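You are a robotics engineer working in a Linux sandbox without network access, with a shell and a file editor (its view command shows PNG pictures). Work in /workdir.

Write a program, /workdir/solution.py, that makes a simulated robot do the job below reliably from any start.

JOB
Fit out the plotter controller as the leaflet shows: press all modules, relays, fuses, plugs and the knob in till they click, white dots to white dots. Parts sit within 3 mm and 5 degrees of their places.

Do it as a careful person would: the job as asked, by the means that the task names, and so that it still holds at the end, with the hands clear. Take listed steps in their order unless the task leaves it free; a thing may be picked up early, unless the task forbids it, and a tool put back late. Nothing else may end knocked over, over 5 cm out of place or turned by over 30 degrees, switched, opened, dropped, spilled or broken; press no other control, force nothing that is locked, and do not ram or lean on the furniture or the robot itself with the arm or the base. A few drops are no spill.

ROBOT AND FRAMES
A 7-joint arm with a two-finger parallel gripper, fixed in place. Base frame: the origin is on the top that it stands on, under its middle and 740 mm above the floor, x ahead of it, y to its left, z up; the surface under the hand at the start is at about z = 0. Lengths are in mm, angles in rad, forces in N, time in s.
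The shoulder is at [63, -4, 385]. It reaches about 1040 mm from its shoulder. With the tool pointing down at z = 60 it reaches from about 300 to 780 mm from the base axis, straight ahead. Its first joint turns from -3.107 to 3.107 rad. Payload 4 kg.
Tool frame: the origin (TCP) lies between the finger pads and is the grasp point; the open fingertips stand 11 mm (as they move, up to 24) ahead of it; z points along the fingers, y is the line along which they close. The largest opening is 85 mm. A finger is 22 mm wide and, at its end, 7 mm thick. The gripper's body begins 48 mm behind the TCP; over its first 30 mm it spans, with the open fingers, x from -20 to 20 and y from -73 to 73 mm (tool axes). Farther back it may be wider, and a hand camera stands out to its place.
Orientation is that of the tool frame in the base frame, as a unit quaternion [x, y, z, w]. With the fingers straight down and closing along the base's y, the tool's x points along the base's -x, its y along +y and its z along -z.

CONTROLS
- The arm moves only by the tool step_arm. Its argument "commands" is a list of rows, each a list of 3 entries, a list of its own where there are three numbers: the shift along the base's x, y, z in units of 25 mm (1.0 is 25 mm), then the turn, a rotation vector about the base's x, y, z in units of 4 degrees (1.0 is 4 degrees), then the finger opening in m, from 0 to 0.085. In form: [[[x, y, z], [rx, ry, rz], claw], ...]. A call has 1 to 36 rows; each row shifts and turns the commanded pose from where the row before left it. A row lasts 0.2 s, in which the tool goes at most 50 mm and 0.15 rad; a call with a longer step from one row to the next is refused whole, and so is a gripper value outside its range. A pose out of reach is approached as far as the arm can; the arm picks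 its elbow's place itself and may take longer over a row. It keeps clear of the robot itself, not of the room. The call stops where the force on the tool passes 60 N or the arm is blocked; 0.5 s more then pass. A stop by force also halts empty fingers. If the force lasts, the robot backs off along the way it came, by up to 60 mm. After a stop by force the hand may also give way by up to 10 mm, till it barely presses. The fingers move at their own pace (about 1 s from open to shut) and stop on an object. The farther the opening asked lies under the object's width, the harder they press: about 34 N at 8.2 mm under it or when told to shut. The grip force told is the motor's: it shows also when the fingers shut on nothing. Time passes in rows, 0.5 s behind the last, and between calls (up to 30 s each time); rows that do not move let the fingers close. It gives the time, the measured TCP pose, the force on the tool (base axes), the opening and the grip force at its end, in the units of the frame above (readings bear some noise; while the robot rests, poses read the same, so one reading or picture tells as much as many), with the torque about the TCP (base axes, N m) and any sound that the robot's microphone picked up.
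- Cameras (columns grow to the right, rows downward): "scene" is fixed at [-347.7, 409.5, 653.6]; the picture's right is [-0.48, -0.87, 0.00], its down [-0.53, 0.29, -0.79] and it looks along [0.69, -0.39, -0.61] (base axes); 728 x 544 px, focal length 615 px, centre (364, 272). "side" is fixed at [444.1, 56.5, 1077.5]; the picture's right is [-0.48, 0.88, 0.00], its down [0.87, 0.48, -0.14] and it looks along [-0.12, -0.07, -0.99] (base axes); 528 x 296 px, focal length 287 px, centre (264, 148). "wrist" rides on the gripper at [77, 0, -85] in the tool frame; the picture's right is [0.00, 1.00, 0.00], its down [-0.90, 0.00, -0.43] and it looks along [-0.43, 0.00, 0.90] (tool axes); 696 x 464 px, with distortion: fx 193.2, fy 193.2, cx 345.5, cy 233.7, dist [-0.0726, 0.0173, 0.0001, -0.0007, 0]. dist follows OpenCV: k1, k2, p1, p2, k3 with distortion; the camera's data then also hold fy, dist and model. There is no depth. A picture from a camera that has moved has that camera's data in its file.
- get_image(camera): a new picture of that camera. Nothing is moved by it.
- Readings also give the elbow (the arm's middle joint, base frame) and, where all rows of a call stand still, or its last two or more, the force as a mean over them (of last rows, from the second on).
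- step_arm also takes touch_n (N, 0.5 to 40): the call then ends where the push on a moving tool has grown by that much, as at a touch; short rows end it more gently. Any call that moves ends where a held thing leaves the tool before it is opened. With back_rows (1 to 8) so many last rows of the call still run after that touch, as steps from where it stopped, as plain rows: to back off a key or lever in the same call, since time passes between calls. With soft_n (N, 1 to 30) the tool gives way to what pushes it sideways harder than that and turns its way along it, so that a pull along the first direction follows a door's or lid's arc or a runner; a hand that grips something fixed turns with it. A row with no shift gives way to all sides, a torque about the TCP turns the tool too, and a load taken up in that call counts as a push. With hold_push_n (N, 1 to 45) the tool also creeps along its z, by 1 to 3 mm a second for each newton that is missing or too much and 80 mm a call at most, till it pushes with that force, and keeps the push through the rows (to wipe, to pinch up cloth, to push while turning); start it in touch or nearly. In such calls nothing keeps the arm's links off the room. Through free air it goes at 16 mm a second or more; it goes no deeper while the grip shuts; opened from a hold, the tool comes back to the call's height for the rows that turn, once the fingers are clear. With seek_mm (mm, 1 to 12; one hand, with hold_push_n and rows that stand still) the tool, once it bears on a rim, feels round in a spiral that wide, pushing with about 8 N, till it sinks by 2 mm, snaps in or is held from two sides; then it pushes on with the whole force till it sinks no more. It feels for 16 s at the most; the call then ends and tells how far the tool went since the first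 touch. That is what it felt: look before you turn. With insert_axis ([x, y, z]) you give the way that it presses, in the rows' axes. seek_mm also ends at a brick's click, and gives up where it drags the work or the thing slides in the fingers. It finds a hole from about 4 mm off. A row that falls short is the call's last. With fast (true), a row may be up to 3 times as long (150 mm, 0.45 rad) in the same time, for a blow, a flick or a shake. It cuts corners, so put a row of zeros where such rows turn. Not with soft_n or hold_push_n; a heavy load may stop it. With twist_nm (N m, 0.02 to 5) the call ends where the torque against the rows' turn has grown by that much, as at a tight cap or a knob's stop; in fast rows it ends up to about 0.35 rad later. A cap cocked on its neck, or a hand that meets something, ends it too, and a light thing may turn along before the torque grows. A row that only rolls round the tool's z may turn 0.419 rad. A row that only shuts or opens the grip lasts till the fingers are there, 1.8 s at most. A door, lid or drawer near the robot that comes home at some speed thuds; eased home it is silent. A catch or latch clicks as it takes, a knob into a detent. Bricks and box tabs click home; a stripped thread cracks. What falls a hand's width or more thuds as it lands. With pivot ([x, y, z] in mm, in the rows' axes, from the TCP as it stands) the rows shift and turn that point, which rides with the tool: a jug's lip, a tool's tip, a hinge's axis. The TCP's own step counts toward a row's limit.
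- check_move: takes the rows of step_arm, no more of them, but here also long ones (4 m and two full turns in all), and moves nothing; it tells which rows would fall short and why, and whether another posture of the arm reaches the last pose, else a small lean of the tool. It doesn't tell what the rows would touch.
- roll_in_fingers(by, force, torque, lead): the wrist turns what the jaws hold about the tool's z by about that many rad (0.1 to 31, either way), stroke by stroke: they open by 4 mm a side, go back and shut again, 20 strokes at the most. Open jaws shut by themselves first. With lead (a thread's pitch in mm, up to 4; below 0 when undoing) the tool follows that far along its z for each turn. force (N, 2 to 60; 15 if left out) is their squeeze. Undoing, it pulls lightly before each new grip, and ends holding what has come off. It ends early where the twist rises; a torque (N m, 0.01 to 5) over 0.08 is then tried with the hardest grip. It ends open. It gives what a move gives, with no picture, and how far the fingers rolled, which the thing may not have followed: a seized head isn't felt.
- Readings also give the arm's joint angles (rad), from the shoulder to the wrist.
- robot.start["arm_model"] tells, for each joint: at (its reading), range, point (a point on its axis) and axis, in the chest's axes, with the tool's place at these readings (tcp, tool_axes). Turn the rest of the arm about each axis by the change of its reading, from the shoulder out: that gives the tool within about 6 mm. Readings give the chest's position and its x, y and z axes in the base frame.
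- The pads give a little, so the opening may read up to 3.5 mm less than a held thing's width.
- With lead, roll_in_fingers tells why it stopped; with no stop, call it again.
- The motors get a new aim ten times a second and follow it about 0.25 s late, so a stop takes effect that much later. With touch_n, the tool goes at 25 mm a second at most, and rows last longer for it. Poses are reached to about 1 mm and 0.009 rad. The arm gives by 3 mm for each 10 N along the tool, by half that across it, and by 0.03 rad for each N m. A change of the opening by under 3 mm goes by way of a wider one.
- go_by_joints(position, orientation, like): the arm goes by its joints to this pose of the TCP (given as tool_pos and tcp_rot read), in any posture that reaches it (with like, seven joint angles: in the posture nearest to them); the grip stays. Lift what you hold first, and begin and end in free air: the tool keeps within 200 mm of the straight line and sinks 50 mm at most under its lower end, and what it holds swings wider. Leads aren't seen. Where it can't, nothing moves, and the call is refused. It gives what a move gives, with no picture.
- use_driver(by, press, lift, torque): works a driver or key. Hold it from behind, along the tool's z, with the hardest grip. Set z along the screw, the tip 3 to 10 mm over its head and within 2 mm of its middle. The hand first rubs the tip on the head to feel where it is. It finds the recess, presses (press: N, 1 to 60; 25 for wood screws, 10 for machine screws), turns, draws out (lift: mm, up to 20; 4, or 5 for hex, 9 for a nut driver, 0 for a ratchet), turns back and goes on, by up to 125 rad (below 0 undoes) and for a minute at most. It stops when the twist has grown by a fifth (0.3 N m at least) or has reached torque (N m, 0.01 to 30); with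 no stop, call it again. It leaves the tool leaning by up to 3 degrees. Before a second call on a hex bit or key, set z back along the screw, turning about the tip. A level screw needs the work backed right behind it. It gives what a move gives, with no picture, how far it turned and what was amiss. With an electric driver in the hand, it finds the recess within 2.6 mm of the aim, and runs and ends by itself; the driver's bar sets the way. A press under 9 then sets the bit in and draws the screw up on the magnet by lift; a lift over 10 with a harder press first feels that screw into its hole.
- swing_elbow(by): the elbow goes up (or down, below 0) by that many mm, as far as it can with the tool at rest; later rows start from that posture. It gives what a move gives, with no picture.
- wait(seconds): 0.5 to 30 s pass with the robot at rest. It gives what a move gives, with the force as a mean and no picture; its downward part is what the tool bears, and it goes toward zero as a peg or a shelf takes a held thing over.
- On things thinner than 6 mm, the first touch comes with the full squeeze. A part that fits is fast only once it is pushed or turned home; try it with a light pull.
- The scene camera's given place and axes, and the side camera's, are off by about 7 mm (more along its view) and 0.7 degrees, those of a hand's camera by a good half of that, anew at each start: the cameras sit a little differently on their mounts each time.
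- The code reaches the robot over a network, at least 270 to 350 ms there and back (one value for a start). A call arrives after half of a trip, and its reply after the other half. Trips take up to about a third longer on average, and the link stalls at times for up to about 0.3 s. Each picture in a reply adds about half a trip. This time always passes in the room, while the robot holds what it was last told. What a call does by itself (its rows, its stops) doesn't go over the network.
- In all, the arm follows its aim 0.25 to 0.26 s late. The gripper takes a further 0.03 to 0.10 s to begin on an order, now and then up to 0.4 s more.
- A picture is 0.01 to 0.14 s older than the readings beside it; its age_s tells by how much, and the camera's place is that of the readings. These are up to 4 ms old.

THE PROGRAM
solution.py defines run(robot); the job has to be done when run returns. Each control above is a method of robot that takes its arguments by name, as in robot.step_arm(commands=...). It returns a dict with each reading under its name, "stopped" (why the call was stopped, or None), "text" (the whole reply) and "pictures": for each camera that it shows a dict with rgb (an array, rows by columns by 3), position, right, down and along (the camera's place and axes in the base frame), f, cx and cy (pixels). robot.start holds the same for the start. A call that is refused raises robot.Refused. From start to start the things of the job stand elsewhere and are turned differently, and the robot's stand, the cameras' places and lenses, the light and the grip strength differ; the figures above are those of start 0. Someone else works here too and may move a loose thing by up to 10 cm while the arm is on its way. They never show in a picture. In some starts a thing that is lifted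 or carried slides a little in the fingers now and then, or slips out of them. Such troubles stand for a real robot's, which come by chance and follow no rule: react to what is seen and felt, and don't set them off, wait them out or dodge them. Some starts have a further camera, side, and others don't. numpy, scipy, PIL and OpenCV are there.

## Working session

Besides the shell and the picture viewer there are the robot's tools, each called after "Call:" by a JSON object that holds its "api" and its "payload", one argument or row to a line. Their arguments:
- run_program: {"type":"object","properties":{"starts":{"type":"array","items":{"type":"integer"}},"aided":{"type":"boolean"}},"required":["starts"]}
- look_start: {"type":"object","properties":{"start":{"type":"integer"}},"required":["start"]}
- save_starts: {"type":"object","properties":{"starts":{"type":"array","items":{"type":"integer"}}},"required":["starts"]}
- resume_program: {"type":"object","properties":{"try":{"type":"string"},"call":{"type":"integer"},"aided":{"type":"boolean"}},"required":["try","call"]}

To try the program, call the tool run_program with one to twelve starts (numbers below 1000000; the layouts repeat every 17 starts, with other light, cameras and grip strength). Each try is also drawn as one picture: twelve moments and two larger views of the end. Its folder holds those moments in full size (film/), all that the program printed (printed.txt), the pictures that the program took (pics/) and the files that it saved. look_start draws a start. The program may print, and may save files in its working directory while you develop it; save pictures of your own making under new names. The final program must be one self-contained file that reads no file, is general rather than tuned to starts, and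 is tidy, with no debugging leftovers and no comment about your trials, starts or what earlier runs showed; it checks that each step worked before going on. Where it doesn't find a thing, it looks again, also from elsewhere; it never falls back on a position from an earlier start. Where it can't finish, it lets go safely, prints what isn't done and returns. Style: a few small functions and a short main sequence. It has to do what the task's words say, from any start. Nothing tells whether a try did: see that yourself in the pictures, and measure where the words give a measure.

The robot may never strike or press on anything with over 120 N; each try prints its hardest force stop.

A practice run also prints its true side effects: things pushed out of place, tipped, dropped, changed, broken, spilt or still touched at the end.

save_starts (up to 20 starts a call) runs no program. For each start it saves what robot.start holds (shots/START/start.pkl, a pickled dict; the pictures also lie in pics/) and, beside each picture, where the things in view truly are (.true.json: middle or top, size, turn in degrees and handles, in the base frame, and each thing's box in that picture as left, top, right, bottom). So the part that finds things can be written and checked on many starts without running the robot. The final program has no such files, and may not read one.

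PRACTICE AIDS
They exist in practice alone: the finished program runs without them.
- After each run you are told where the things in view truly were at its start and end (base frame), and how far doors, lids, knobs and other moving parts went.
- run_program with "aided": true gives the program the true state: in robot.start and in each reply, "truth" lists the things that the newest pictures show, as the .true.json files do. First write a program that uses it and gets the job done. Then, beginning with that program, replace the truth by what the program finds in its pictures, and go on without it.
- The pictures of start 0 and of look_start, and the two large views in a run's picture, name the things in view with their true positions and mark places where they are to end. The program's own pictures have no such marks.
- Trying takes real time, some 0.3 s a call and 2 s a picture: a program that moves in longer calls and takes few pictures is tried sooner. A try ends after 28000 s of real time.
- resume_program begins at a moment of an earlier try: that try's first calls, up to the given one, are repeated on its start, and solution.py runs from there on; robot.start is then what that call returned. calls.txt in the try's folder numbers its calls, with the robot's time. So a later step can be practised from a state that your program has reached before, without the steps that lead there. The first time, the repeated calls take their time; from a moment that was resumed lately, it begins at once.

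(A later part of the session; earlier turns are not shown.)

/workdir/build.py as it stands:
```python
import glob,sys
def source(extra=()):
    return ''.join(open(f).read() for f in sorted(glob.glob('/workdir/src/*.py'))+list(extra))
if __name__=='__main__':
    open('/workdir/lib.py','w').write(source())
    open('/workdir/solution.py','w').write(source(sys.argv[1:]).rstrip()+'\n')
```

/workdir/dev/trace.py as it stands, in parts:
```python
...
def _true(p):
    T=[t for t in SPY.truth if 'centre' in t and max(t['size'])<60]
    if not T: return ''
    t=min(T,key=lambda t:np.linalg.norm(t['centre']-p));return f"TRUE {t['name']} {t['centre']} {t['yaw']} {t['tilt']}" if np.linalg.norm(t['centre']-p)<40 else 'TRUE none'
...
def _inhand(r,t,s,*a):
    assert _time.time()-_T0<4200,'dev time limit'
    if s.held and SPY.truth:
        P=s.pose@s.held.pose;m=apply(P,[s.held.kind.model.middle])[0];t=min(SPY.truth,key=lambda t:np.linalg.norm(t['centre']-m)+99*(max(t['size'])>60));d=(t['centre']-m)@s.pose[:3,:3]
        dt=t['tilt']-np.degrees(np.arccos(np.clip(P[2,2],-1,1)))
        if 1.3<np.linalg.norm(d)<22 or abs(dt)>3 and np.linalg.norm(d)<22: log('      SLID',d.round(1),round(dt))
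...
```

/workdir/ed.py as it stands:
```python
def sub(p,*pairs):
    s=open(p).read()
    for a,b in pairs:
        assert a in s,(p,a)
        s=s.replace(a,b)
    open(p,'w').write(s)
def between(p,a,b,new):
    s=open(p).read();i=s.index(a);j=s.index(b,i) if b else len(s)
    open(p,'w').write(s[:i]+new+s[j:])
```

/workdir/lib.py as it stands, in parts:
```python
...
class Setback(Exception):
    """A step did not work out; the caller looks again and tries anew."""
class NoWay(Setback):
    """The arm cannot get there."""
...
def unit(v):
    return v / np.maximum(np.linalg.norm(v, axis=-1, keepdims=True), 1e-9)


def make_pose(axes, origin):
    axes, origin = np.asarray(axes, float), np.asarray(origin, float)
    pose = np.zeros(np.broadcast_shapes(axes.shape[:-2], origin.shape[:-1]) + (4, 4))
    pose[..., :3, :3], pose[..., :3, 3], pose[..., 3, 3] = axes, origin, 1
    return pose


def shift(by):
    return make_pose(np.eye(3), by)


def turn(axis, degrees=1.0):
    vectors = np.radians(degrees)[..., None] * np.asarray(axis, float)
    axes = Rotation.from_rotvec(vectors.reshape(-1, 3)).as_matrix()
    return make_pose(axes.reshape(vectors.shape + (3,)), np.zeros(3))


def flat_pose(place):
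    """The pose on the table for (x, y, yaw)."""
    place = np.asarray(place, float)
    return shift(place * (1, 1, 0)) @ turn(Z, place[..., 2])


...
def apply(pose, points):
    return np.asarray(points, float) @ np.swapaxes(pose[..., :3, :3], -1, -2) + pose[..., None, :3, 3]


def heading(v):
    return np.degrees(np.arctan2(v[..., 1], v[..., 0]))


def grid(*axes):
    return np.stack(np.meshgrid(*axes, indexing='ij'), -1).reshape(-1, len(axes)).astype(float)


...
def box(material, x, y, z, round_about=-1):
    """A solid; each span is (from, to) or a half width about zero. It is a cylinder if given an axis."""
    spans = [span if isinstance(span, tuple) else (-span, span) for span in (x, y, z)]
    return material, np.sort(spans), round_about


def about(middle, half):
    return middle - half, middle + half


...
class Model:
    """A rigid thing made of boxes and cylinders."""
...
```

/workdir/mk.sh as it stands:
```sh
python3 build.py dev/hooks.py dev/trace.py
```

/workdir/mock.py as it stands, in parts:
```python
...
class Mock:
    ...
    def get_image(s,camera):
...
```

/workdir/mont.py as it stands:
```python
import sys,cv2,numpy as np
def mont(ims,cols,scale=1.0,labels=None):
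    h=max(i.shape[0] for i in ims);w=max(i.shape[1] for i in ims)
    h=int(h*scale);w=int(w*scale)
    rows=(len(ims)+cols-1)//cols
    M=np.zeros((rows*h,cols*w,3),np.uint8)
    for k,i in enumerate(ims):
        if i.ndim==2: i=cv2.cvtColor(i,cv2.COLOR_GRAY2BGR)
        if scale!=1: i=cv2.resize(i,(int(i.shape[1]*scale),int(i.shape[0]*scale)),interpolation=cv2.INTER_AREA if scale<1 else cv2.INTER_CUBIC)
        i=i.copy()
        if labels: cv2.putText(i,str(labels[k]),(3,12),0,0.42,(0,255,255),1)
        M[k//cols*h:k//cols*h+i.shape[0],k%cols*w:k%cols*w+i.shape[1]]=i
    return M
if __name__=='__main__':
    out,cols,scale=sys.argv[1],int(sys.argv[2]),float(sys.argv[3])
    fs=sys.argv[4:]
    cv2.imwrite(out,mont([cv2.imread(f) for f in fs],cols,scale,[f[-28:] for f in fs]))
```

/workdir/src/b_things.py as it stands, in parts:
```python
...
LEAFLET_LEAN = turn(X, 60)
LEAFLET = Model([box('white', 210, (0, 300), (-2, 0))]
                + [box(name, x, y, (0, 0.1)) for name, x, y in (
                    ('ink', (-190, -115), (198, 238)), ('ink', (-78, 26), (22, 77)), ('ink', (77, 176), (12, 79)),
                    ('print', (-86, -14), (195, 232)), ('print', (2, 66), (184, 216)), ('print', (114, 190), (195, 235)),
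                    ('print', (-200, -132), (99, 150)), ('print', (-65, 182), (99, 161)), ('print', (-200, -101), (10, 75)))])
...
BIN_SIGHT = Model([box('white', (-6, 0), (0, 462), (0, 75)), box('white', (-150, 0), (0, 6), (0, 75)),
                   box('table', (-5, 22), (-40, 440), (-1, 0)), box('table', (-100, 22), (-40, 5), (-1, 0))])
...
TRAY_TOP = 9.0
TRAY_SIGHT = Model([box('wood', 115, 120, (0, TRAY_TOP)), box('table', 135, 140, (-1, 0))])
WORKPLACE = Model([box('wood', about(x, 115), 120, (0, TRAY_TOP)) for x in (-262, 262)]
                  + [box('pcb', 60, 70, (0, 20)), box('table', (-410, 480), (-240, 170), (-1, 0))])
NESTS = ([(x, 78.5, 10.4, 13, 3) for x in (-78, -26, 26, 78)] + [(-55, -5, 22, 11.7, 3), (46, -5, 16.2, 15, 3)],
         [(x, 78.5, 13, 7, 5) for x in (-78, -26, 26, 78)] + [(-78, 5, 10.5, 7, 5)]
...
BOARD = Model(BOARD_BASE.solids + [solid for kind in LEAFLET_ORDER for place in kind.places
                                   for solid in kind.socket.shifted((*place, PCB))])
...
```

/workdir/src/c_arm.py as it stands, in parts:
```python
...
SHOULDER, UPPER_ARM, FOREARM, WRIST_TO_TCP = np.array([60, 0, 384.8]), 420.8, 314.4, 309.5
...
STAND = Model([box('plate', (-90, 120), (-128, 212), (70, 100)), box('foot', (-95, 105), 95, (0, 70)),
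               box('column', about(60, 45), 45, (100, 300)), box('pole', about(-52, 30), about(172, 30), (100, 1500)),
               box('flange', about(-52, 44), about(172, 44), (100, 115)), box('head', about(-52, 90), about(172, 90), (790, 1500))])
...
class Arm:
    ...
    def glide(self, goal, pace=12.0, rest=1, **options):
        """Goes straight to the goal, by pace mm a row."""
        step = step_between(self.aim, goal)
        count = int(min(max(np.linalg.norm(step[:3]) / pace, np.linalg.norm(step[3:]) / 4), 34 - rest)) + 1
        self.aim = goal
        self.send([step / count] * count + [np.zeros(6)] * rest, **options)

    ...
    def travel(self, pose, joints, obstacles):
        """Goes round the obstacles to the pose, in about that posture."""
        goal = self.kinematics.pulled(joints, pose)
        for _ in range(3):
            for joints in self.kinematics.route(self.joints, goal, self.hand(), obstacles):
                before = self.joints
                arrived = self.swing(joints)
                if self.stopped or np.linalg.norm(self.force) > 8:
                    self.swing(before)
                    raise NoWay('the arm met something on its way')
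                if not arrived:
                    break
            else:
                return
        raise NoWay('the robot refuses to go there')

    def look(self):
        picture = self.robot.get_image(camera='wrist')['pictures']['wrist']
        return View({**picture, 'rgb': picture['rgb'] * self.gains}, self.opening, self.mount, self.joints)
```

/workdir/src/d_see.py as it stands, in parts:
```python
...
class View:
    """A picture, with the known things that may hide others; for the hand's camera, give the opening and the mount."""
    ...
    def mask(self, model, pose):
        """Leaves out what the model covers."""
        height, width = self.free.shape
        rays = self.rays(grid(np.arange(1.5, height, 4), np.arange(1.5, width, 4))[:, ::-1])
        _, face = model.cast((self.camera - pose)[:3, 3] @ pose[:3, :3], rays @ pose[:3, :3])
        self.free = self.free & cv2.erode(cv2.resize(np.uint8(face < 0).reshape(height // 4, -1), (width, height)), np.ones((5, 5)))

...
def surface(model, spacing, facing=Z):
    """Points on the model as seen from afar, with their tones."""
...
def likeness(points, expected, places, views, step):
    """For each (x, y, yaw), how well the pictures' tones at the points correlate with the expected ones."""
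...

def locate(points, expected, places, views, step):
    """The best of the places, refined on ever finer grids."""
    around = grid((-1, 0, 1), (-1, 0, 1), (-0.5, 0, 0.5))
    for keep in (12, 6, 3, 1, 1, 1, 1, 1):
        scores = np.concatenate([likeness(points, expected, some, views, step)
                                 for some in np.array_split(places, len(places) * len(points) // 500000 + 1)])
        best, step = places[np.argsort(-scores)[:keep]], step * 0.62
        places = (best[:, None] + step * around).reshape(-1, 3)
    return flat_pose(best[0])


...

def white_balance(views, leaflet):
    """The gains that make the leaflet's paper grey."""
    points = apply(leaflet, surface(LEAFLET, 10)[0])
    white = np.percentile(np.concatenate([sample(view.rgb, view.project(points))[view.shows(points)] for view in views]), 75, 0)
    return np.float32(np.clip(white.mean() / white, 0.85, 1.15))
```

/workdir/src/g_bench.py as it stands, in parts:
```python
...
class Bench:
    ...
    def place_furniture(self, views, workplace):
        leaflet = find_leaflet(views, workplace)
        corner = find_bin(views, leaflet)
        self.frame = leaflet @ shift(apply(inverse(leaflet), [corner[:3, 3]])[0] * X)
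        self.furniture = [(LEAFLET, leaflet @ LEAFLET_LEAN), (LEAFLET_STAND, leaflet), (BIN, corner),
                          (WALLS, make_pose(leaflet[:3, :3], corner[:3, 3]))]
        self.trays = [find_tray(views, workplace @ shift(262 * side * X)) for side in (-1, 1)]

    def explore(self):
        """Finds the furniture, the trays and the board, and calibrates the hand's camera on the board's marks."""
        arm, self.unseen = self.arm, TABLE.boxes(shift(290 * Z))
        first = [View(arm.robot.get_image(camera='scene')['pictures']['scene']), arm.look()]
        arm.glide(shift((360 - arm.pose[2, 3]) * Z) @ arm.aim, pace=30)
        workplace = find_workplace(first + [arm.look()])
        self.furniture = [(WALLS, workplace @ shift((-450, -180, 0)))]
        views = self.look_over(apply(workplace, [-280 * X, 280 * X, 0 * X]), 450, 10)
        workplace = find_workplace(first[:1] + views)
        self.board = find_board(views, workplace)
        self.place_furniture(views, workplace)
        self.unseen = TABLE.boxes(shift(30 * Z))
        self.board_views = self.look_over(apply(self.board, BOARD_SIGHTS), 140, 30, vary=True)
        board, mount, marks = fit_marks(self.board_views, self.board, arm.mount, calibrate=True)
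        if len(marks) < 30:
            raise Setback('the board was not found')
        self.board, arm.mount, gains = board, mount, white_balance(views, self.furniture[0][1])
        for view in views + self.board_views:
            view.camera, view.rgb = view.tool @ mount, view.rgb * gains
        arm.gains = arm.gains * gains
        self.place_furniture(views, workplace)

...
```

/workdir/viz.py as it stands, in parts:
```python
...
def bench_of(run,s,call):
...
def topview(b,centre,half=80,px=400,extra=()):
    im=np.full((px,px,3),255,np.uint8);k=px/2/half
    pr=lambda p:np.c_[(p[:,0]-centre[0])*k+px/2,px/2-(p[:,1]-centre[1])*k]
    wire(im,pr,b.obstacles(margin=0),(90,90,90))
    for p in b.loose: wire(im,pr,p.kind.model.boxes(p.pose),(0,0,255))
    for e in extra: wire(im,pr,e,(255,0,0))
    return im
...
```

```bash
cd /workdir && export OMP_NUM_THREADS=1 OPENBLAS_NUM_THREADS=1; cp -r src tmp/src_016; cat > e.py <<'E'
from ed import *
sub('src/b_things.py',("""box('table', 135, 140, (-1, 0))])
WORKPLACE = Model([box('wood', about(x, 115), 120, (0, TRAY_TOP)) for x in (-262, 262)]
                  + [box('pcb', 60, 70, (0, 20)), box('table', (-410, 480), (-240, 170), (-1, 0))])
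""","""box('table', 145, 165, (-1, 0))])
TRAY_PLACES = shift([-262 * X, 262 * X])
"""))
between('src/d_see.py','def locate(','def white_balance(','''def locate(surfaces, places, views, step):
    """The place at which all of the surfaces are seen best, refined on ever finer grids."""
    around = grid((-1, 0, 1), (-1, 0, 1), (-0.5, 0, 0.5))
    for keep in (12, 6, 3, 1, 1, 1, 1, 1):
        scores = np.concatenate([np.maximum([likeness(*each, some, views, step) for each in surfaces], 0).prod(0)
                                 for some in np.array_split(places, len(places) // 400 + 1)])
        best, step = places[np.argsort(-scores)[:keep]], step * 0.62
        places = (best[:, None] + step * around).reshape(-1, 3)
    return flat_pose(best[0])


def places_in(frame, xs, ys, yaws):
    places = grid(xs, ys, yaws)
    return np.c_[apply(frame, places)[:, :2], places[:, 2] + heading(frame[:3, 0])]


def find_workplace(views):
    """The middle between the two trays, with y away from the robot and toward the leaflet."""
    points, expected = surface(TRAY_SIGHT, 24)
    places = np.concatenate([places_in(turn(Z, yaw), range(-630, 631, 30), range(120, 511, 30), [0]) for yaw in range(0, 360, 6)])
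    return locate([(apply(place, points), expected) for place in TRAY_PLACES], places, views, 30)


def find_board(views, near):
    places = places_in(near, range(-160, 161, 20), range(-220, 141, 20), range(0, 360, 12))
    return locate([surface(Model(BOARD.solids + [box('table', 130, 95, (-1, 0))]), 7)], places, views, 20)


def find_leaflet(views, workplace):
    points, expected = surface(LEAFLET, 14)
    places = places_in(workplace, range(-220, 221, 20), range(60, 321, 20), range(-16, 17, 8))
    return locate([(apply(LEAFLET_LEAN, points), expected)], places, views, 20)


def find_tray(views, near):
    places = places_in(near, range(-120, 121, 20), range(-120, 121, 20), range(-30, 31, 10))
    return locate([surface(TRAY_SIGHT, 8)], places, views, 20)


def find_bin(views, leaflet):
    places = places_in(leaflet, np.arange(-620, -220, 12), np.arange(-420, -180, 16), (-4, 0, 4))
    return locate([surface(BIN_SIGHT, 7, unit(X + Z))], places, views, 12)


''')
sub('src/g_bench.py',("[find_tray(views, workplace @ shift(262 * side * X)) for side in (-1, 1)]","[find_tray(views, near) for near in workplace @ TRAY_PLACES]"),
("""        first = [View(arm.robot.get_image(camera='scene')['pictures']['scene']), arm.look()]
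        arm.glide(shift((360 - arm.pose[2, 3]) * Z) @ arm.aim, pace=30)
        workplace = find_workplace(first + [arm.look()])
""","""        first = self.look()
        arm.glide(make_pose(arm.aim[:3, :3], SHOULDER + 380 * unit((arm.pose[:3, 3] - SHOULDER) * (1, 1, 0))), pace=30)
        scene = View(arm.robot.get_image(camera='scene')['pictures']['scene'])
        scene.mask(Model(STAND.solids[:3]), np.eye(4))
        workplace = find_workplace([scene, first, self.look()])
"""),("find_workplace(first[:1] + views)","find_workplace([scene] + views)"))
sub('src/c_arm.py',("raise NoWay('the arm met something on its way')","raise Setback('the arm met something on its way')"))
sub('dev/trace.py',("if 'centre' in t and max(t['size'])<60","if 'size' in t and 'centre' in t and max(t['size'])<60"),("t=min(SPY.truth,key","t=min([t for t in SPY.truth if 'size' in t and 'centre' in t] or [dict(centre=0*X,size=[99],tilt=0)],key"))
E
python3 e.py; cat ed.py; for s in 2 5; do echo == $s; grep -n -e '^!!' -e '^==' -e '^  drag' -e '^  grasp' -e '^  rec' runs/016_start$s/log.txt | sed -n '/== .*fuse/,/== processor/p' | cut -c1-170 | grep -v 'grasp.*None' | head -50; done
```

```text
def sub(p,*pairs):
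    s=open(p).read()
    for a,b in pairs:
        assert a in s,(p,a)
        s=s.replace(a,b)
    open(p,'w').write(s)
def between(p,a,b,new):
    s=open(p).read();i=s.index(a);j=s.index(b,i) if b else len(s)
    open(p,'w').write(s[:i]+new+s[j:])
== 2
552:== yellow fuse [354.8  76.3  11.4] yaw 178.3 up [0. 1. 0.] m 0.78 lead 5.8
554:  grasp False 7 ('18.8', array([-0., -1., -0.]), array([-0.  , -1.4 , 12.65])) 0.1
581:== yellow fuse [350.6 481.2  46.3] yaw -90.0 up [0. 1. 0.] m 1.00 lead 9.0
582:  grasp True 2 ('18.8', array([ 0.  ,  0.26, -0.97]), array([0.  , 0.91, 9.27])) 0.1
617:== red fuse [381.  264.5   6.1] yaw -153.4 up [-0.02  0.92 -0.39] m 0.80 lead 7.0
623:  drag [65.   11.46  0.  ] lean 0.0 1.4
646:  rec 3 red fuse [379.5 267.8   2.4] yaw -144.5 up [-0.  1.  0.] m 0.73 lead 12.4 2.4 TRUE red blade fuse [379.0, 268.0, 3.0] -146.0 90
647:  rec 3 processor [370.4 286.    9.2] yaw -30.3 up [ 0.  0. -1.] m 0.08 lead 0.5 8.3 TRUE red blade fuse [379.0, 268.0, 3.0] -146.0 90
648:== red fuse [379.5 267.8   2.4] yaw -144.5 up [-0.  1.  0.] m 0.73 lead 12.4
654:  drag [-90.   0.   0.] lean 0.0 1.5
681:  rec 3 red fuse [293.2 267.8   2.4] yaw -145.5 up [-0.  1.  0.] m 0.81 lead 13.2 1.8 TRUE red blade fuse [293.0, 268.0, 3.0] -146.0 90
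682:  rec 3 processor [305.6 289.    8.9] yaw 2.7 up [0. 1. 0.] m 0.02 lead 0.2 6.1 TRUE red blade fuse [293.0, 268.0, 3.0] -146.0 90
683:== red fuse [293.2 267.8   2.4] yaw -145.5 up [-0.  1.  0.] m 0.81 lead 13.2
689:  drag [-8.46  3.08  0.  ] lean 22.0 1.1
720:  rec 3 red fuse [285.6 270.4   2.4] yaw -145.4 up [-0.  1.  0.] m 0.79 lead 15.9 1.9 TRUE red blade fuse [285.0, 270.0, 3.0] -146.0 90
721:  rec 3 processor [298.8 289.6   8.9] yaw -177.2 up [ 0. -1.  0.] m 0.07 lead 0.8 7.0 TRUE red blade fuse [285.0, 270.0, 3.0] -146.0 90
722:== red fuse [285.6 270.4   2.4] yaw -145.4 up [-0.  1.  0.] m 0.79 lead 15.9
728:  drag [-6.  0.  0.] lean 0.0 1.1
755:  rec 3 red fuse [279.6 270.4   2.4] yaw -145.2 up [0. 1. 0.] m 0.81 lead 16.1 1.7 TRUE red blade fuse [279.0, 270.0, 3.0] -145.0 90
756:  rec 3 processor [294.2 289.8   8.9] yaw -177.8 up [ 0. -1.  0.] m 0.10 lead 0.9 5.4 TRUE red blade fuse [279.0, 270.0, 3.0] -145.0 90
757:== red fuse [279.6 270.4   2.4] yaw -145.2 up [0. 1. 0.] m 0.81 lead 16.1
763:  drag [6. 0. 0.] lean 0.0 1.0
789:  rec 3 red fuse [279.7 270.4   2.4] yaw -145.1 up [-0.  1.  0.] m 0.80 lead 15.2 1.9 TRUE red blade fuse [279.0, 270.0, 3.0] -145.0 90
790:  rec 3 processor [294.1 289.8   8.9] yaw -177.8 up [ 0. -1.  0.] m 0.09 lead 1.1 6.0 TRUE red blade fuse [279.0, 270.0, 3.0] -145.0 90
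791:== red fuse [279.7 270.4   2.4] yaw -145.1 up [-0.  1.  0.] m 0.80 lead 15.2
797:  drag [12.  0.  0.] lean 0.0 0.8
829:  rec 3 red fuse [291.4 270.9   2.4] yaw -145.3 up [0. 1. 0.] m 0.79 lead 15.6 1.8 TRUE red blade fuse [291.0, 271.0, 3.0] -145.0 90
830:  rec 3 processor [305.1 290.2   8.9] yaw -177.6 up [ 0. -1.  0.] m 0.18 lead 0.5 6.2 TRUE red blade fuse [291.0, 271.0, 3.0] -145.0 90
831:== red fuse [291.4 270.9   2.4] yaw -145.3 up [0. 1. 0.] m 0.79 lead 15.6
837:  drag [6. 0. 0.] lean 10.0 1.1
864:  rec 3 red fuse [297.3 270.6   2.4] yaw -146.1 up [0. 1. 0.] m 0.76 lead 15.6 1.8 TRUE red blade fuse [297.0, 271.0, 3.0] -145.0 90
865:  rec 3 processor [291.  265.6  -0.3] yaw 50.8 up [ 0.14  0.24 -0.96] m 0.14 lead 0.2 6.1 TRUE red blade fuse [297.0, 271.0, 3.0] -145.0 90
866:== red fuse [297.3 270.6   2.4] yaw -146.1 up [0. 1. 0.] m 0.76 lead 15.6
872:  drag [-6.  0.  0.] lean 10.0 1.2
896:  rec 3 red fuse [291.4 269.8   2.4] yaw -145.3 up [0. 1. 0.] m 0.78 lead 11.6 1.8 TRUE red blade fuse [291.0, 270.0, 3.0] -145.0 90
897:  rec 3 processor [300.3 284.2   9.3] yaw -167.4 up [ 0.41 -0.81 -0.41] m 0.05 lead 0.1 6.7 TRUE red blade fuse [291.0, 270.0, 3.0] -145.0 90
898:== red fuse [291.4 269.8   2.4] yaw -145.3 up [0. 1. 0.] m 0.78 lead 11.6
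904:  drag [-5.91  1.04  0.  ] lean 10.0 1.2
929:  rec 3 red fuse [286.  271.5   2.4] yaw -145.1 up [0. 1. 0.] m 0.77 lead 14.2 2.0 TRUE red blade fuse [286.0, 272.0, 3.0] -145.0 90
930:  rec 3 processor [307.4 285.4   2.8] yaw -178.6 up [ 0.03 -0.96 -0.26] m -0.05 lead 2.3 6.3 TRUE red blade fuse [286.0, 272.0, 3.0] -145.0 90
931:== red fuse [286.  271.5   2.4] yaw -145.1 up [0. 1. 0.] m 0.77 lead 14.2
937:  drag [12.  0.  0.] lean 10.0 1.1
961:  rec 3 red fuse [297.9 271.9   2.4] yaw -145.5 up [0. 1. 0.] m 0.78 lead 13.7 1.7 TRUE red blade fuse [298.0, 272.0, 3.0] -145.0 90
962:  rec 3 processor [317.1 285.7   3.7] yaw -178.5 up [ 0.17 -0.94 -0.31] m 0.01 lead 2.9 6.4 TRUE red blade fuse [298.0, 272.0, 3.0] -145.0 90
963:== red fuse [297.9 271.9   2.4] yaw -145.5 up [0. 1. 0.] m 0.78 lead 13.7
969:  drag [-9.  0.  0.] lean 10.0 1.2
999:  rec 3 red fuse [289.  271.8   2.4] yaw -145.5 up [0. 1. 0.] m 0.77 lead 14.1 1.8 TRUE red blade fuse [289.0, 272.0, 3.0] -146.0 90
1000:  rec 3 processor [307.4 286.3   0.5] yaw -174.1 up [ 0.3  -0.91 -0.28] m 0.09 lead 3.1 6.6 TRUE red blade fuse [289.0, 272.0, 3.0] -146.0 90
1001:== red fuse [289.  271.8   2.4] yaw -145.5 up [0. 1. 0.] m 0.77 lead 14.1
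1007:  drag [-9.  0.  0.] lean 10.0 1.2
== 5
633:== yellow fuse [186.  -93.    2.4] yaw 41.2 up [0. 1. 0.] m 0.74 lead 3.3
639:  drag [ 68.94 -57.85   0.  ] lean 28.0 0.8
664:  rec 3 yellow fuse [ 254.  -151.3    2.4] yaw 41.4 up [0. 1. 0.] m 0.71 lead 4.7 1.7 TRUE yellow blade fuse [254.0, -152.0, 3.0] 41.0 90
665:== yellow fuse [ 254.  -151.3    2.4] yaw 41.4 up [0. 1. 0.] m 0.71 lead 4.7
671:  drag [ 25.28 -21.21   0.  ] lean 10.0 1.2
702:  rec 3 yellow fuse [ 259.3 -155.8    2.4] yaw 41.8 up [-0.  1.  0.] m 0.74 lead 7.2 1.8 TRUE yellow blade fuse [259.0, -156.0, 3.0] 42.0 90
703:== yellow fuse [ 259.3 -155.8    2.4] yaw 41.8 up [-0.  1.  0.] m 0.74 lead 7.2
709:  drag [10.39 -6.    0.  ] lean 10.0 1.2
736:  rec 3 yellow fuse [ 268.4 -161.4    2.4] yaw 41.7 up [0. 1. 0.] m 0.74 lead 5.7 1.6 TRUE yellow blade fuse [269.0, -162.0, 3.0] 42.0 90
737:== yellow fuse [ 268.4 -161.4    2.4] yaw 41.7 up [0. 1. 0.] m 0.74 lead 5.7
743:  drag [ 4.6  -3.86  0.  ] lean 10.0 1.2
770:  rec 3 yellow fuse [ 272.5 -164.8    2.4] yaw 41.6 up [0. 1. 0.] m 0.78 lead 6.1 1.7 TRUE yellow blade fuse [273.0, -165.0, 3.0] 42.0 90
771:== yellow fuse [ 272.5 -164.8    2.4] yaw 41.6 up [0. 1. 0.] m 0.78 lead 6.1
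777:  drag [-4.6   3.86  0.  ] lean 10.0 1.2
804:  rec 3 yellow fuse [ 268.2 -161.7    2.4] yaw 42.0 up [0. 1. 0.] m 0.74 lead 6.0 1.8 TRUE yellow blade fuse [268.0, -162.0, 3.0] 42.0 90
805:== yellow fuse [ 268.2 -161.7    2.4] yaw 42.0 up [0. 1. 0.] m 0.74 lead 6.0
811:  drag [ 9.19 -7.71  0.  ] lean 10.0 1.1
837:  rec 3 yellow fuse [ 276.6 -168.7    2.4] yaw 41.1 up [-0.  1.  0.] m 0.76 lead 7.2 1.6 TRUE yellow blade fuse [277.0, -169.0, 3.0] 42.0 90
838:== yellow fuse [ 276.6 -168.7    2.4] yaw 41.1 up [-0.  1.  0.] m 0.76 lead 7.2
844:  drag [-6.89  5.79  0.  ] lean 0.0 1.2
871:  rec 3 yellow fuse [ 270.4 -164.4    2.4] yaw 42.5 up [-0.  1.  0.] m 0.73 lead 5.3 1.7 TRUE yellow blade fuse [270.0, -165.0, 3.0] 42.0 90
872:== yellow fuse [ 270.4 -164.4    2.4] yaw 42.5 up [-0.  1.  0.] m 0.73 lead 5.3
878:  drag [ 4.6  -3.86  0.  ] lean 10.0 1.3
909:  rec 3 yellow fuse [ 273.3 -167.3    2.4] yaw 41.9 up [0. 1. 0.] m 0.74 lead 6.6 1.8 TRUE yellow blade fuse [273.0, -168.0, 3.0] 42.0 90
910:== yellow fuse [ 273.3 -167.3    2.4] yaw 41.9 up [0. 1. 0.] m 0.74 lead 6.6
916:  drag [-3.   5.2  0. ] lean 10.0 1.2
942:  rec 3 yellow fuse [ 269.9 -161.8    2.4] yaw 41.3 up [-0.  1.  0.] m 0.73 lead 7.0 1.6 TRUE yellow blade fuse [270.0, -162.0, 3.0] 42.0 90
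943:== yellow fuse [ 269.9 -161.8    2.4] yaw 41.3 up [-0.  1.  0.] m 0.73 lead 7.0
949:  drag [ 5.79 -6.89  0.  ] lean 10.0 1.2
974:  rec 3 yellow fuse [ 274.9 -168.2    2.4] yaw 40.8 up [0. 1. 0.] m 0.77 lead 7.4 1.5 TRUE yellow blade fuse [275.0, -169.0, 3.0] 42.0 90
975:== yellow fuse [ 274.9 -168.2    2.4] yaw 40.8 up [0. 1. 0.] m 0.77 lead 7.4
981:  drag [-3.   5.2  0. ] lean 0.0 1.0
1008:  rec 3 yellow fuse [ 271.8 -162.8    2.4] yaw 42.0 up [-0.  1.  0.] m 0.74 lead 5.2 1.6 TRUE yellow blade fuse [272.0, -163.0, 3.0] 42.0 90
1009:== yellow fuse [ 271.8 -162.8    2.4] yaw 42.0 up [-0.  1.  0.] m 0.74 lead 5.2
1015:  drag [  9.64 -11.49   0.  ] lean 10.0 1.1
1043:  rec 3 yellow fuse [ 280.  -172.8    2.4] yaw 41.6 up [-0.  1.  0.] m 0.70 lead 4.8 1.8 TRUE yellow blade fuse [280.0, -173.0, 3.0] 42.0 90
1044:== yellow fuse [ 280.  -172.8    2.4] yaw 41.6 up [-0.  1.  0.] m 0.70 lead 4.8
1050:  drag [-3.86  4.6   0.  ] lean 0.0 1.3
1078:  rec 3 yellow fuse [ 276.3 -168.6    2.4] yaw 41.4 up [-0.  1.  0.] m 0.68 lead 6.5 2.1 TRUE yellow blade fuse [276.0, -169.0, 3.0] 41.0 90
1079:== yellow fuse [ 276.3 -168.6    2.4] yaw 41.4 up [-0.  1.  0.] m 0.68 lead 6.5
1085:  drag [ 4.6  -3.86  0.  ] lean 0.0 1.4
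1112:  rec 3 yellow fuse [ 279.9 -171.8    2.4] yaw 42.3 up [-0.  1.  0.] m 0.72 lead 5.2 2.1 TRUE yellow blade fuse [280.0, -172.0, 3.0] 41.0 90
1113:== yellow fuse [ 279.9 -171.8    2.4] yaw 42.3 up [-0.  1.  0.] m 0.72 lead 5.2
1119:  drag [-11.49   9.64   0.  ] lean 0.0 1.5
1150:  rec 3 yellow fuse [ 272.5 -163.1    2.4] yaw 41.9 up [-0.  1.  0.] m 0.76 lead 6.8 1.6 TRUE yellow blade fuse [272.0, -164.0, 3.0] 41.0 90
1151:== yellow fuse [ 272.5 -163.1    2.4] yaw 41.9 up [-0.  1.  0.] m 0.76 lead 6.8
1157:  drag [ 5.79 -6.89  0.  ] lean 10.0 1.2
1166:== red fuse [ 192.3 -305.3   11.4] yaw -117.4 up [0. 1. 0.] m 0.78 lead 11.6
1168:  grasp False 8 ('18.8', array([-0., -1.,  0.]), array([-0.  , -0.7 , 12.65])) 0.1
1192:== red fuse [428.8 -77.7  46.3] yaw -135.0 up [0. 1. 0.] m 1.00 lead 9.0
```

```bash
cd /workdir && export OMP_NUM_THREADS=1 OPENBLAS_NUM_THREADS=1; sh mk.sh; for s in 11 13; do echo == $s; grep -n -e '^!!' -e '^==' -e '^  drag' -e '^  grasp' -e '^++' runs/016_start$s/log.txt | sed -n '/== driver/,/fuse/p' | cut -c1-130 | grep -v 'grasp.*None' | head -42; done; for l in 2:617 2:683 5:633 5:703; do sed -n "1,${l#*:}p" runs/016_start${l%:*}/log.txt | grep -o '#[0-9]*' | tail -1; done
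```

```text
== 11
520:== driver [403.1 516.9  19.9] yaw 76.3 up [ 0. -0.  1.] m 0.72 lead 13.0
521:  grasp True 4 ('12.0', array([ 0.,  0., -1.]), array([ 0.  ,  2.5 , 11.85])) 1.6
544:++ fitted driver
628:== driver [297.7 461.9  19.9] yaw 129.6 up [-0. -0.  1.] m 0.78 lead 15.2
629:  grasp True 3 ('12.0', array([ 0.,  0., -1.]), array([ 0.  ,  2.5 , 11.85])) 0.0
654:++ fitted driver
739:== driver [237.1 494.2  19.9] yaw -107.5 up [0. 0. 1.] m 0.75 lead 11.3
740:  grasp True 2 ('12.0', array([-0., -0., -1.]), array([-0.  ,  2.5 , 11.85])) 0.0
772:++ fitted driver
829:!! no driver was found
906:!! no driver was found
986:!! no driver was found
1075:!! no driver was found
1157:!! no driver was found
1241:!! no driver was found
1321:!! no driver was found
1323:== yellow fuse [ 206.3 -237.2    2.4] yaw -177.2 up [-0.  1.  0.] m 0.68 lead 9.0
== 13
446:== driver [ 90.8 599.9  10.9] yaw -137.7 up [-0.  0.  1.] m 0.60 lead 10.9
447:  grasp True 4 ('12.0', array([ 0.,  0., -1.]), array([ 0.  ,  2.5 , 11.85])) 1.7
454:!! the driver is no longer where it was
473:== driver [ 91.  600.   10.9] yaw -136.6 up [0. 0. 1.] m 0.67 lead 9.4
474:  grasp True 4 ('12.0', array([-0., -0., -1.]), array([-0.  ,  2.5 , 11.85])) 0.0
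501:++ fitted driver
502:== driver [546.4 758.1  10.9] yaw 131.7 up [ 0. -0.  1.] m 0.56 lead 6.2
509:  drag [-77.94 -45.     0.  ] lean 51.0 0.5
544:== driver [546.4 758.2  10.9] yaw 133.1 up [0. 0. 1.] m 0.50 lead 10.5
550:  drag [-77.94 -45.     0.  ] lean 51.0 0.4
583:== driver [546.1 758.   10.9] yaw 133.7 up [-0.  0.  1.] m 0.49 lead 10.5
589:  drag [-77.94 -45.     0.  ] lean 51.0 0.5
623:== driver [545.9 757.9  10.9] yaw 133.3 up [0. 0. 1.] m 0.50 lead 8.5
629:  drag [-77.94 -45.     0.  ] lean 51.0 0.4
667:== driver [527.2 744.   10. ] yaw -56.2 up [-0.    0.99 -0.1 ] m 0.45 lead 0.7
673:  drag [-75.34 -43.5    0.  ] lean 41.0 0.4
712:== driver [527.3 744.1  10. ] yaw -54.9 up [ 0.    0.99 -0.1 ] m 0.50 lead 0.4
718:  drag [-75.34 -43.5    0.  ] lean 41.0 0.4
747:== driver [528.2 744.8  10. ] yaw -56.1 up [-0.    0.99 -0.1 ] m 0.65 lead 5.6
754:  drag [-75.34 -43.5    0.  ] lean 41.0 0.3
796:== driver [529.4 745.8  10. ] yaw -56.6 up [ 0.    0.99 -0.1 ] m 0.47 lead 0.1
802:  drag [-75.34 -43.5    0.  ] lean 41.0 0.5
841:== driver [529.5 745.9  10. ] yaw -54.4 up [ 0.    0.99 -0.1 ] m 0.41 lead 1.0
847:  drag [-75.34 -43.5    0.  ] lean 41.0 0.4
875:== driver [528.8 745.8  10. ] yaw -55.3 up [ 0.    0.99 -0.1 ] m 0.65 lead 5.8
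882:  drag [-75.34 -43.5    0.  ] lean 41.0 0.5
911:== driver [529.  745.9  10. ] yaw -54.7 up [ 0.    0.99 -0.1 ] m 0.67 lead 4.7
918:  drag [-75.34 -43.5    0.  ] lean 41.0 0.5
956:== driver [529.7 746.   10. ] yaw -55.4 up [-0.    0.99 -0.1 ] m 0.50 lead 2.2
962:  drag [-75.34 -43.5    0.  ] lean 41.0 0.5
992:== driver [530.6 747.3  10. ] yaw -55.6 up [ 0.    0.99 -0.1 ] m 0.63 lead 6.0
999:  drag [-77.94 -45.     0.  ] lean 41.0 0.3
1025:== driver [530.5 747.   10. ] yaw -55.2 up [ 0.    0.99 -0.1 ] m 0.66 lead 5.1
1032:  drag [-77.94 -45.     0.  ] lean 41.0 0.5
1060:== driver [530.9 747.2  10. ] yaw -55.0 up [-0.    0.99 -0.1 ] m 0.69 lead 4.8
1067:  drag [-77.94 -45.     0.  ] lean 41.0 0.5
1098:== driver [530.8 747.2  10. ] yaw -55.2 up [ 0.    0.99 -0.1 ] m 0.66 lead 5.0
1105:  drag [-77.94 -45.     0.  ] lean 41.0 0.5
1133:== driver [530.6 747.1  10. ] yaw -54.9 up [ 0.    0.99 -0.1 ] m 0.70 lead 4.1
1140:  drag [-77.94 -45.     0.  ] lean 41.0 0.5
1168:== driver [530.9 747.5  10. ] yaw -56.4 up [ 0.    0.99 -0.1 ] m 0.66 lead 5.6
1175:  drag [-77.94 -45.     0.  ] lean 41.0 0.4
#467
#511
#481
#531
```

```bash
cd /workdir && export OMP_NUM_THREADS=1 OPENBLAS_NUM_THREADS=1; cat > t1.py <<'E'
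from viz import *
ims=[]
for s,c,p,h in((2,467,(381,264),200),(5,481,(186,-93),200),(11,300,(476,354),200),(13,420,(546,758),200)):
    b=bench_of(16,s,c);im=topview(b,p,h,380);cv2.circle(im,(190,190),14,(0,200,0),1);ims.append(im)
cv2.imwrite('tmp/a.png',mont(ims,4))
E
python3 t1.py; sed -n '509,520p;629,642p;673,684p' runs/016_start13/log.txt | cut -c1-220; sed -n '773,829p' runs/016_start11/log.txt | grep -v '^    #' | cut -c1-160
```

```text
  drag [-77.94 -45.     0.  ] lean 51.0 0.5
    #383 step t1031/1118 d [0. 0. 0.] g0.0  -> [360.5, 537.9, 93.1] F [0.09, -0.31, 0.02] w 0.3 23.0
    #384 go_b t1036/1121 dq 0.03 q [ 1.32  1.21  0.14  1.02  1.12  0.53 -0.36]  -> [466.9, 725.4, 146.4] F [-0.6, -0.7, 0.4] w 0.3 23.3
    #385 go_b t1038/1122 dq 0.03 q [ 1.19  1.45  0.02  0.61  1.03  0.59 -0.1 ]  -> [528.9, 758.0, 89.1] F [-0.1, 0.5, -0.2] w 0.3 22.5
    #386 step t1041/1124 d [  0.13   0.44 -38.94] g0.0 {'touch_n': 4} -> [528.9, 759.0, 50.0] F [-0.1, -0.25, 0.09] w 0.3 23.2
    #387 step t1042/1125 d [ 0.08 -0.33  0.1 ] g0.0  -> [528.9, 759.0, 50.2] F [-1.0, 0.1, 0.0] w 0.3 23.5
    #388 step t1043/1126 d [ 0.08 -0.33 -0.02] g0.0  -> [529.7, 758.3, 50.1] F [0.0, 0.0, -0.2] w 0.3 23.3
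    #389 step t1044/1127 d [-0.4   0.09  0.04] g0.0  -> [528.3, 758.6, 50.3] F [-0.4, 0.2, -0.2] w 0.3 22.6
    #390 step t1046/1127 d [ 0.44 -0.09 -0.08] g0.0  -> [529.1, 758.6, 50.1] F [0.5, 0.1, 0.2] w 0.3 23.2
    #391 step t1049/1130 d [ 0.   0.  -8.5] g0.0 {'touch_n': 2} -> [529.3, 758.6, 42.7] F [-0.5, 0.1, 1.5] w 0.3 23.0
    #392 step t1051/1131 d [ 0.  0. 45.] g0.0  -> [529.6, 758.3, 86.6] F [-0.1, -0.3, 1.0] w 0.3 23.4
    #393 step t1053/1132 d [0. 0. 0.] g85.0  -> [529.1, 757.8, 86.4] F [0.04, 0.04, -0.07] w 85.2 0.1
  drag [-77.94 -45.     0.  ] lean 51.0 0.4
    #467 step t1318/1380 d [0. 0. 0.] g0.0  -> [438.0, 754.5, 110.2] F [-0.06, 0.08, 0.03] w 0.0 22.4
    #468 go_b t1325/1384 dq 0.02 q [ 1.32  1.21  0.14  1.03  1.15  0.52 -0.39]  -> [466.7, 725.5, 145.7] F [0.1, -0.3, 0.0] w 0.0 21.8
    #469 go_b t1327/1386 dq 0.02 q [ 1.19  1.46  0.01  0.61  1.04  0.61 -0.11]  -> [528.9, 758.1, 88.1] F [0.2, -0.1, 0.1] w 0.0 21.8
    #470 step t1330/1388 d [ -0.31   0.1  -37.94] g0.0 {'touch_n': 4} -> [528.4, 757.8, 51.8] F [0.03, -0.04, -0.57] w 0.0 22.4
    #471 step t1331/1389 d [ 0.12  0.24 -0.98] g0.0  -> [528.3, 758.0, 50.6] F [-0.3, -0.4, -0.2] w 0.0 22.1
    #472 step t1332/1390 d [ 0.18  0.12 -0.26] g0.0  -> [529.1, 758.2, 50.4] F [-0.6, 0.3, 0.2] w 0.0 22.5
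    #473 step t1336/1392 d [ 0.   0.  -8.5] g0.0 {'touch_n': 2} -> [528.8, 759.2, 42.5] F [-0.3, 1.1, 1.2] w 0.0 22.2 stopped in row 12: the force on the tool changed by as much as was asked; the commanded pose now lies 
    #474 step t1337/1393 d [ 0.  0. -1.] g0.0  -> [528.9, 759.3, 42.5] F [-0.8, -0.2, 2.2] w 0.0 22.4
    #475 step t1345/1398 d [-77.94 -45.     0.  ] g0.0 {'touch_n': 8} -> [450.9, 715.2, 41.9] F [-1.0, 0.6, 0.1] w 0.0 22.1
    #476 step t1346/1400 d [ 0.  0. 45.] g0.0  -> [450.7, 713.8, 85.9] F [-0.2, -0.7, 0.0] w 0.0 22.5
    #477 step t1349/1402 d [0. 0. 0.] g85.0  -> [450.3, 714.6, 86.6] F [-0.05, -0.14, -0.17] w 85.3 0.1
>> near [545.9  757.86  10.9 ]
    #478 go_b t1352/1403 dq 0.01 q [ 1.27  1.2   0.11  0.88  0.66  0.76 -0.5 ]  -> [465.4, 685.9, 141.9] F [-0.8, 1.0, -0.5] w 85.3 0.0
  drag [-75.34 -43.5    0.  ] lean 41.0 0.4
    #499 step t1436/1491 d [0. 0. 0.] g0.0  -> [462.7, 792.1, 83.3] F [0.17, -0.03, -0.06] w 0.0 23.2
    #500 go_b t1445/1498 dq 0.05 q [1.17 1.39 0.03 0.64 0.66 0.61 0.24]  -> [510.9, 744.2, 87.8] F [-0.2, -0.6, 0.8] w 0.0 23.6
    #501 step t1447/1500 d [  0.03  -0.18 -38.87] g0.0 {'touch_n': 4} -> [511.4, 743.8, 48.4] F [-0.07, 0.39, -0.44] w 0.0 23.5
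    #502 step t1449/1501 d [-0.28  0.13  0.32] g0.0  -> [510.8, 744.2, 49.8] F [-0.2, -0.9, 0.4] w 0.0 23.1
    #503 step t1450/1502 d [ 0.08 -0.11 -0.52] g0.0  -> [511.0, 744.8, 48.8] F [-0.2, 0.5, -0.1] w 0.0 22.8
    #504 step t1451/1503 d [-0.04 -0.47  0.08] g0.0  -> [510.4, 743.9, 48.8] F [-0.6, -0.4, 0.3] w 0.0 23.4
    #505 step t1452/1504 d [0.32 0.07 0.08] g0.0  -> [510.4, 743.9, 48.6] F [0.3, -0.1, 0.1] w 0.0 23.7
    #506 step t1453/1505 d [0.32 0.07 0.2 ] g0.0  -> [511.1, 743.0, 49.7] F [-0.2, -0.7, -1.0] w 0.0 23.7
    #507 step t1455/1506 d [-0.1   0.61 -0.46] g0.0  -> [511.1, 744.2, 48.7] F [-0.3, -0.8, 0.3] w 0.0 23.7
    #508 step t1458/1508 d [ 0.   0.  -8.5] g0.0 {'touch_n': 2} -> [511.3, 744.8, 41.6] F [0.4, -0.5, 1.0] w 0.0 22.9 stopped in row 12: the force on the tool changed by as much as was asked; the commanded pose now lies 
    #509 step t1459/1509 d [ 0.  0. -1.] g0.0  -> [511.4, 745.0, 41.5] F [0.8, -0.6, 0.8] w 0.0 23.2
>> near [237.08 494.22  19.9 ]
>> boardsearch
  marks 16 [ 0.02  0.06 -0.08]
>> survey
>> inspect purple [472. 358.  20.]
  rec 3 driver [475.9 354.   10.9] yaw 158.3 up [-0.  0. -1.] m 0.52 lead 1.8 3.0 TRUE purple driver module [476.0, 354.0, 11.0] 159.0 180
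  rec 4 driver [475.7 354.2  10.9] yaw 158.2 up [ 0.  0. -1.] m 0.58 lead 3.9 3.9 TRUE purple driver module [476.0, 354.0, 11.0] 159.0 180
!! no driver was found
```

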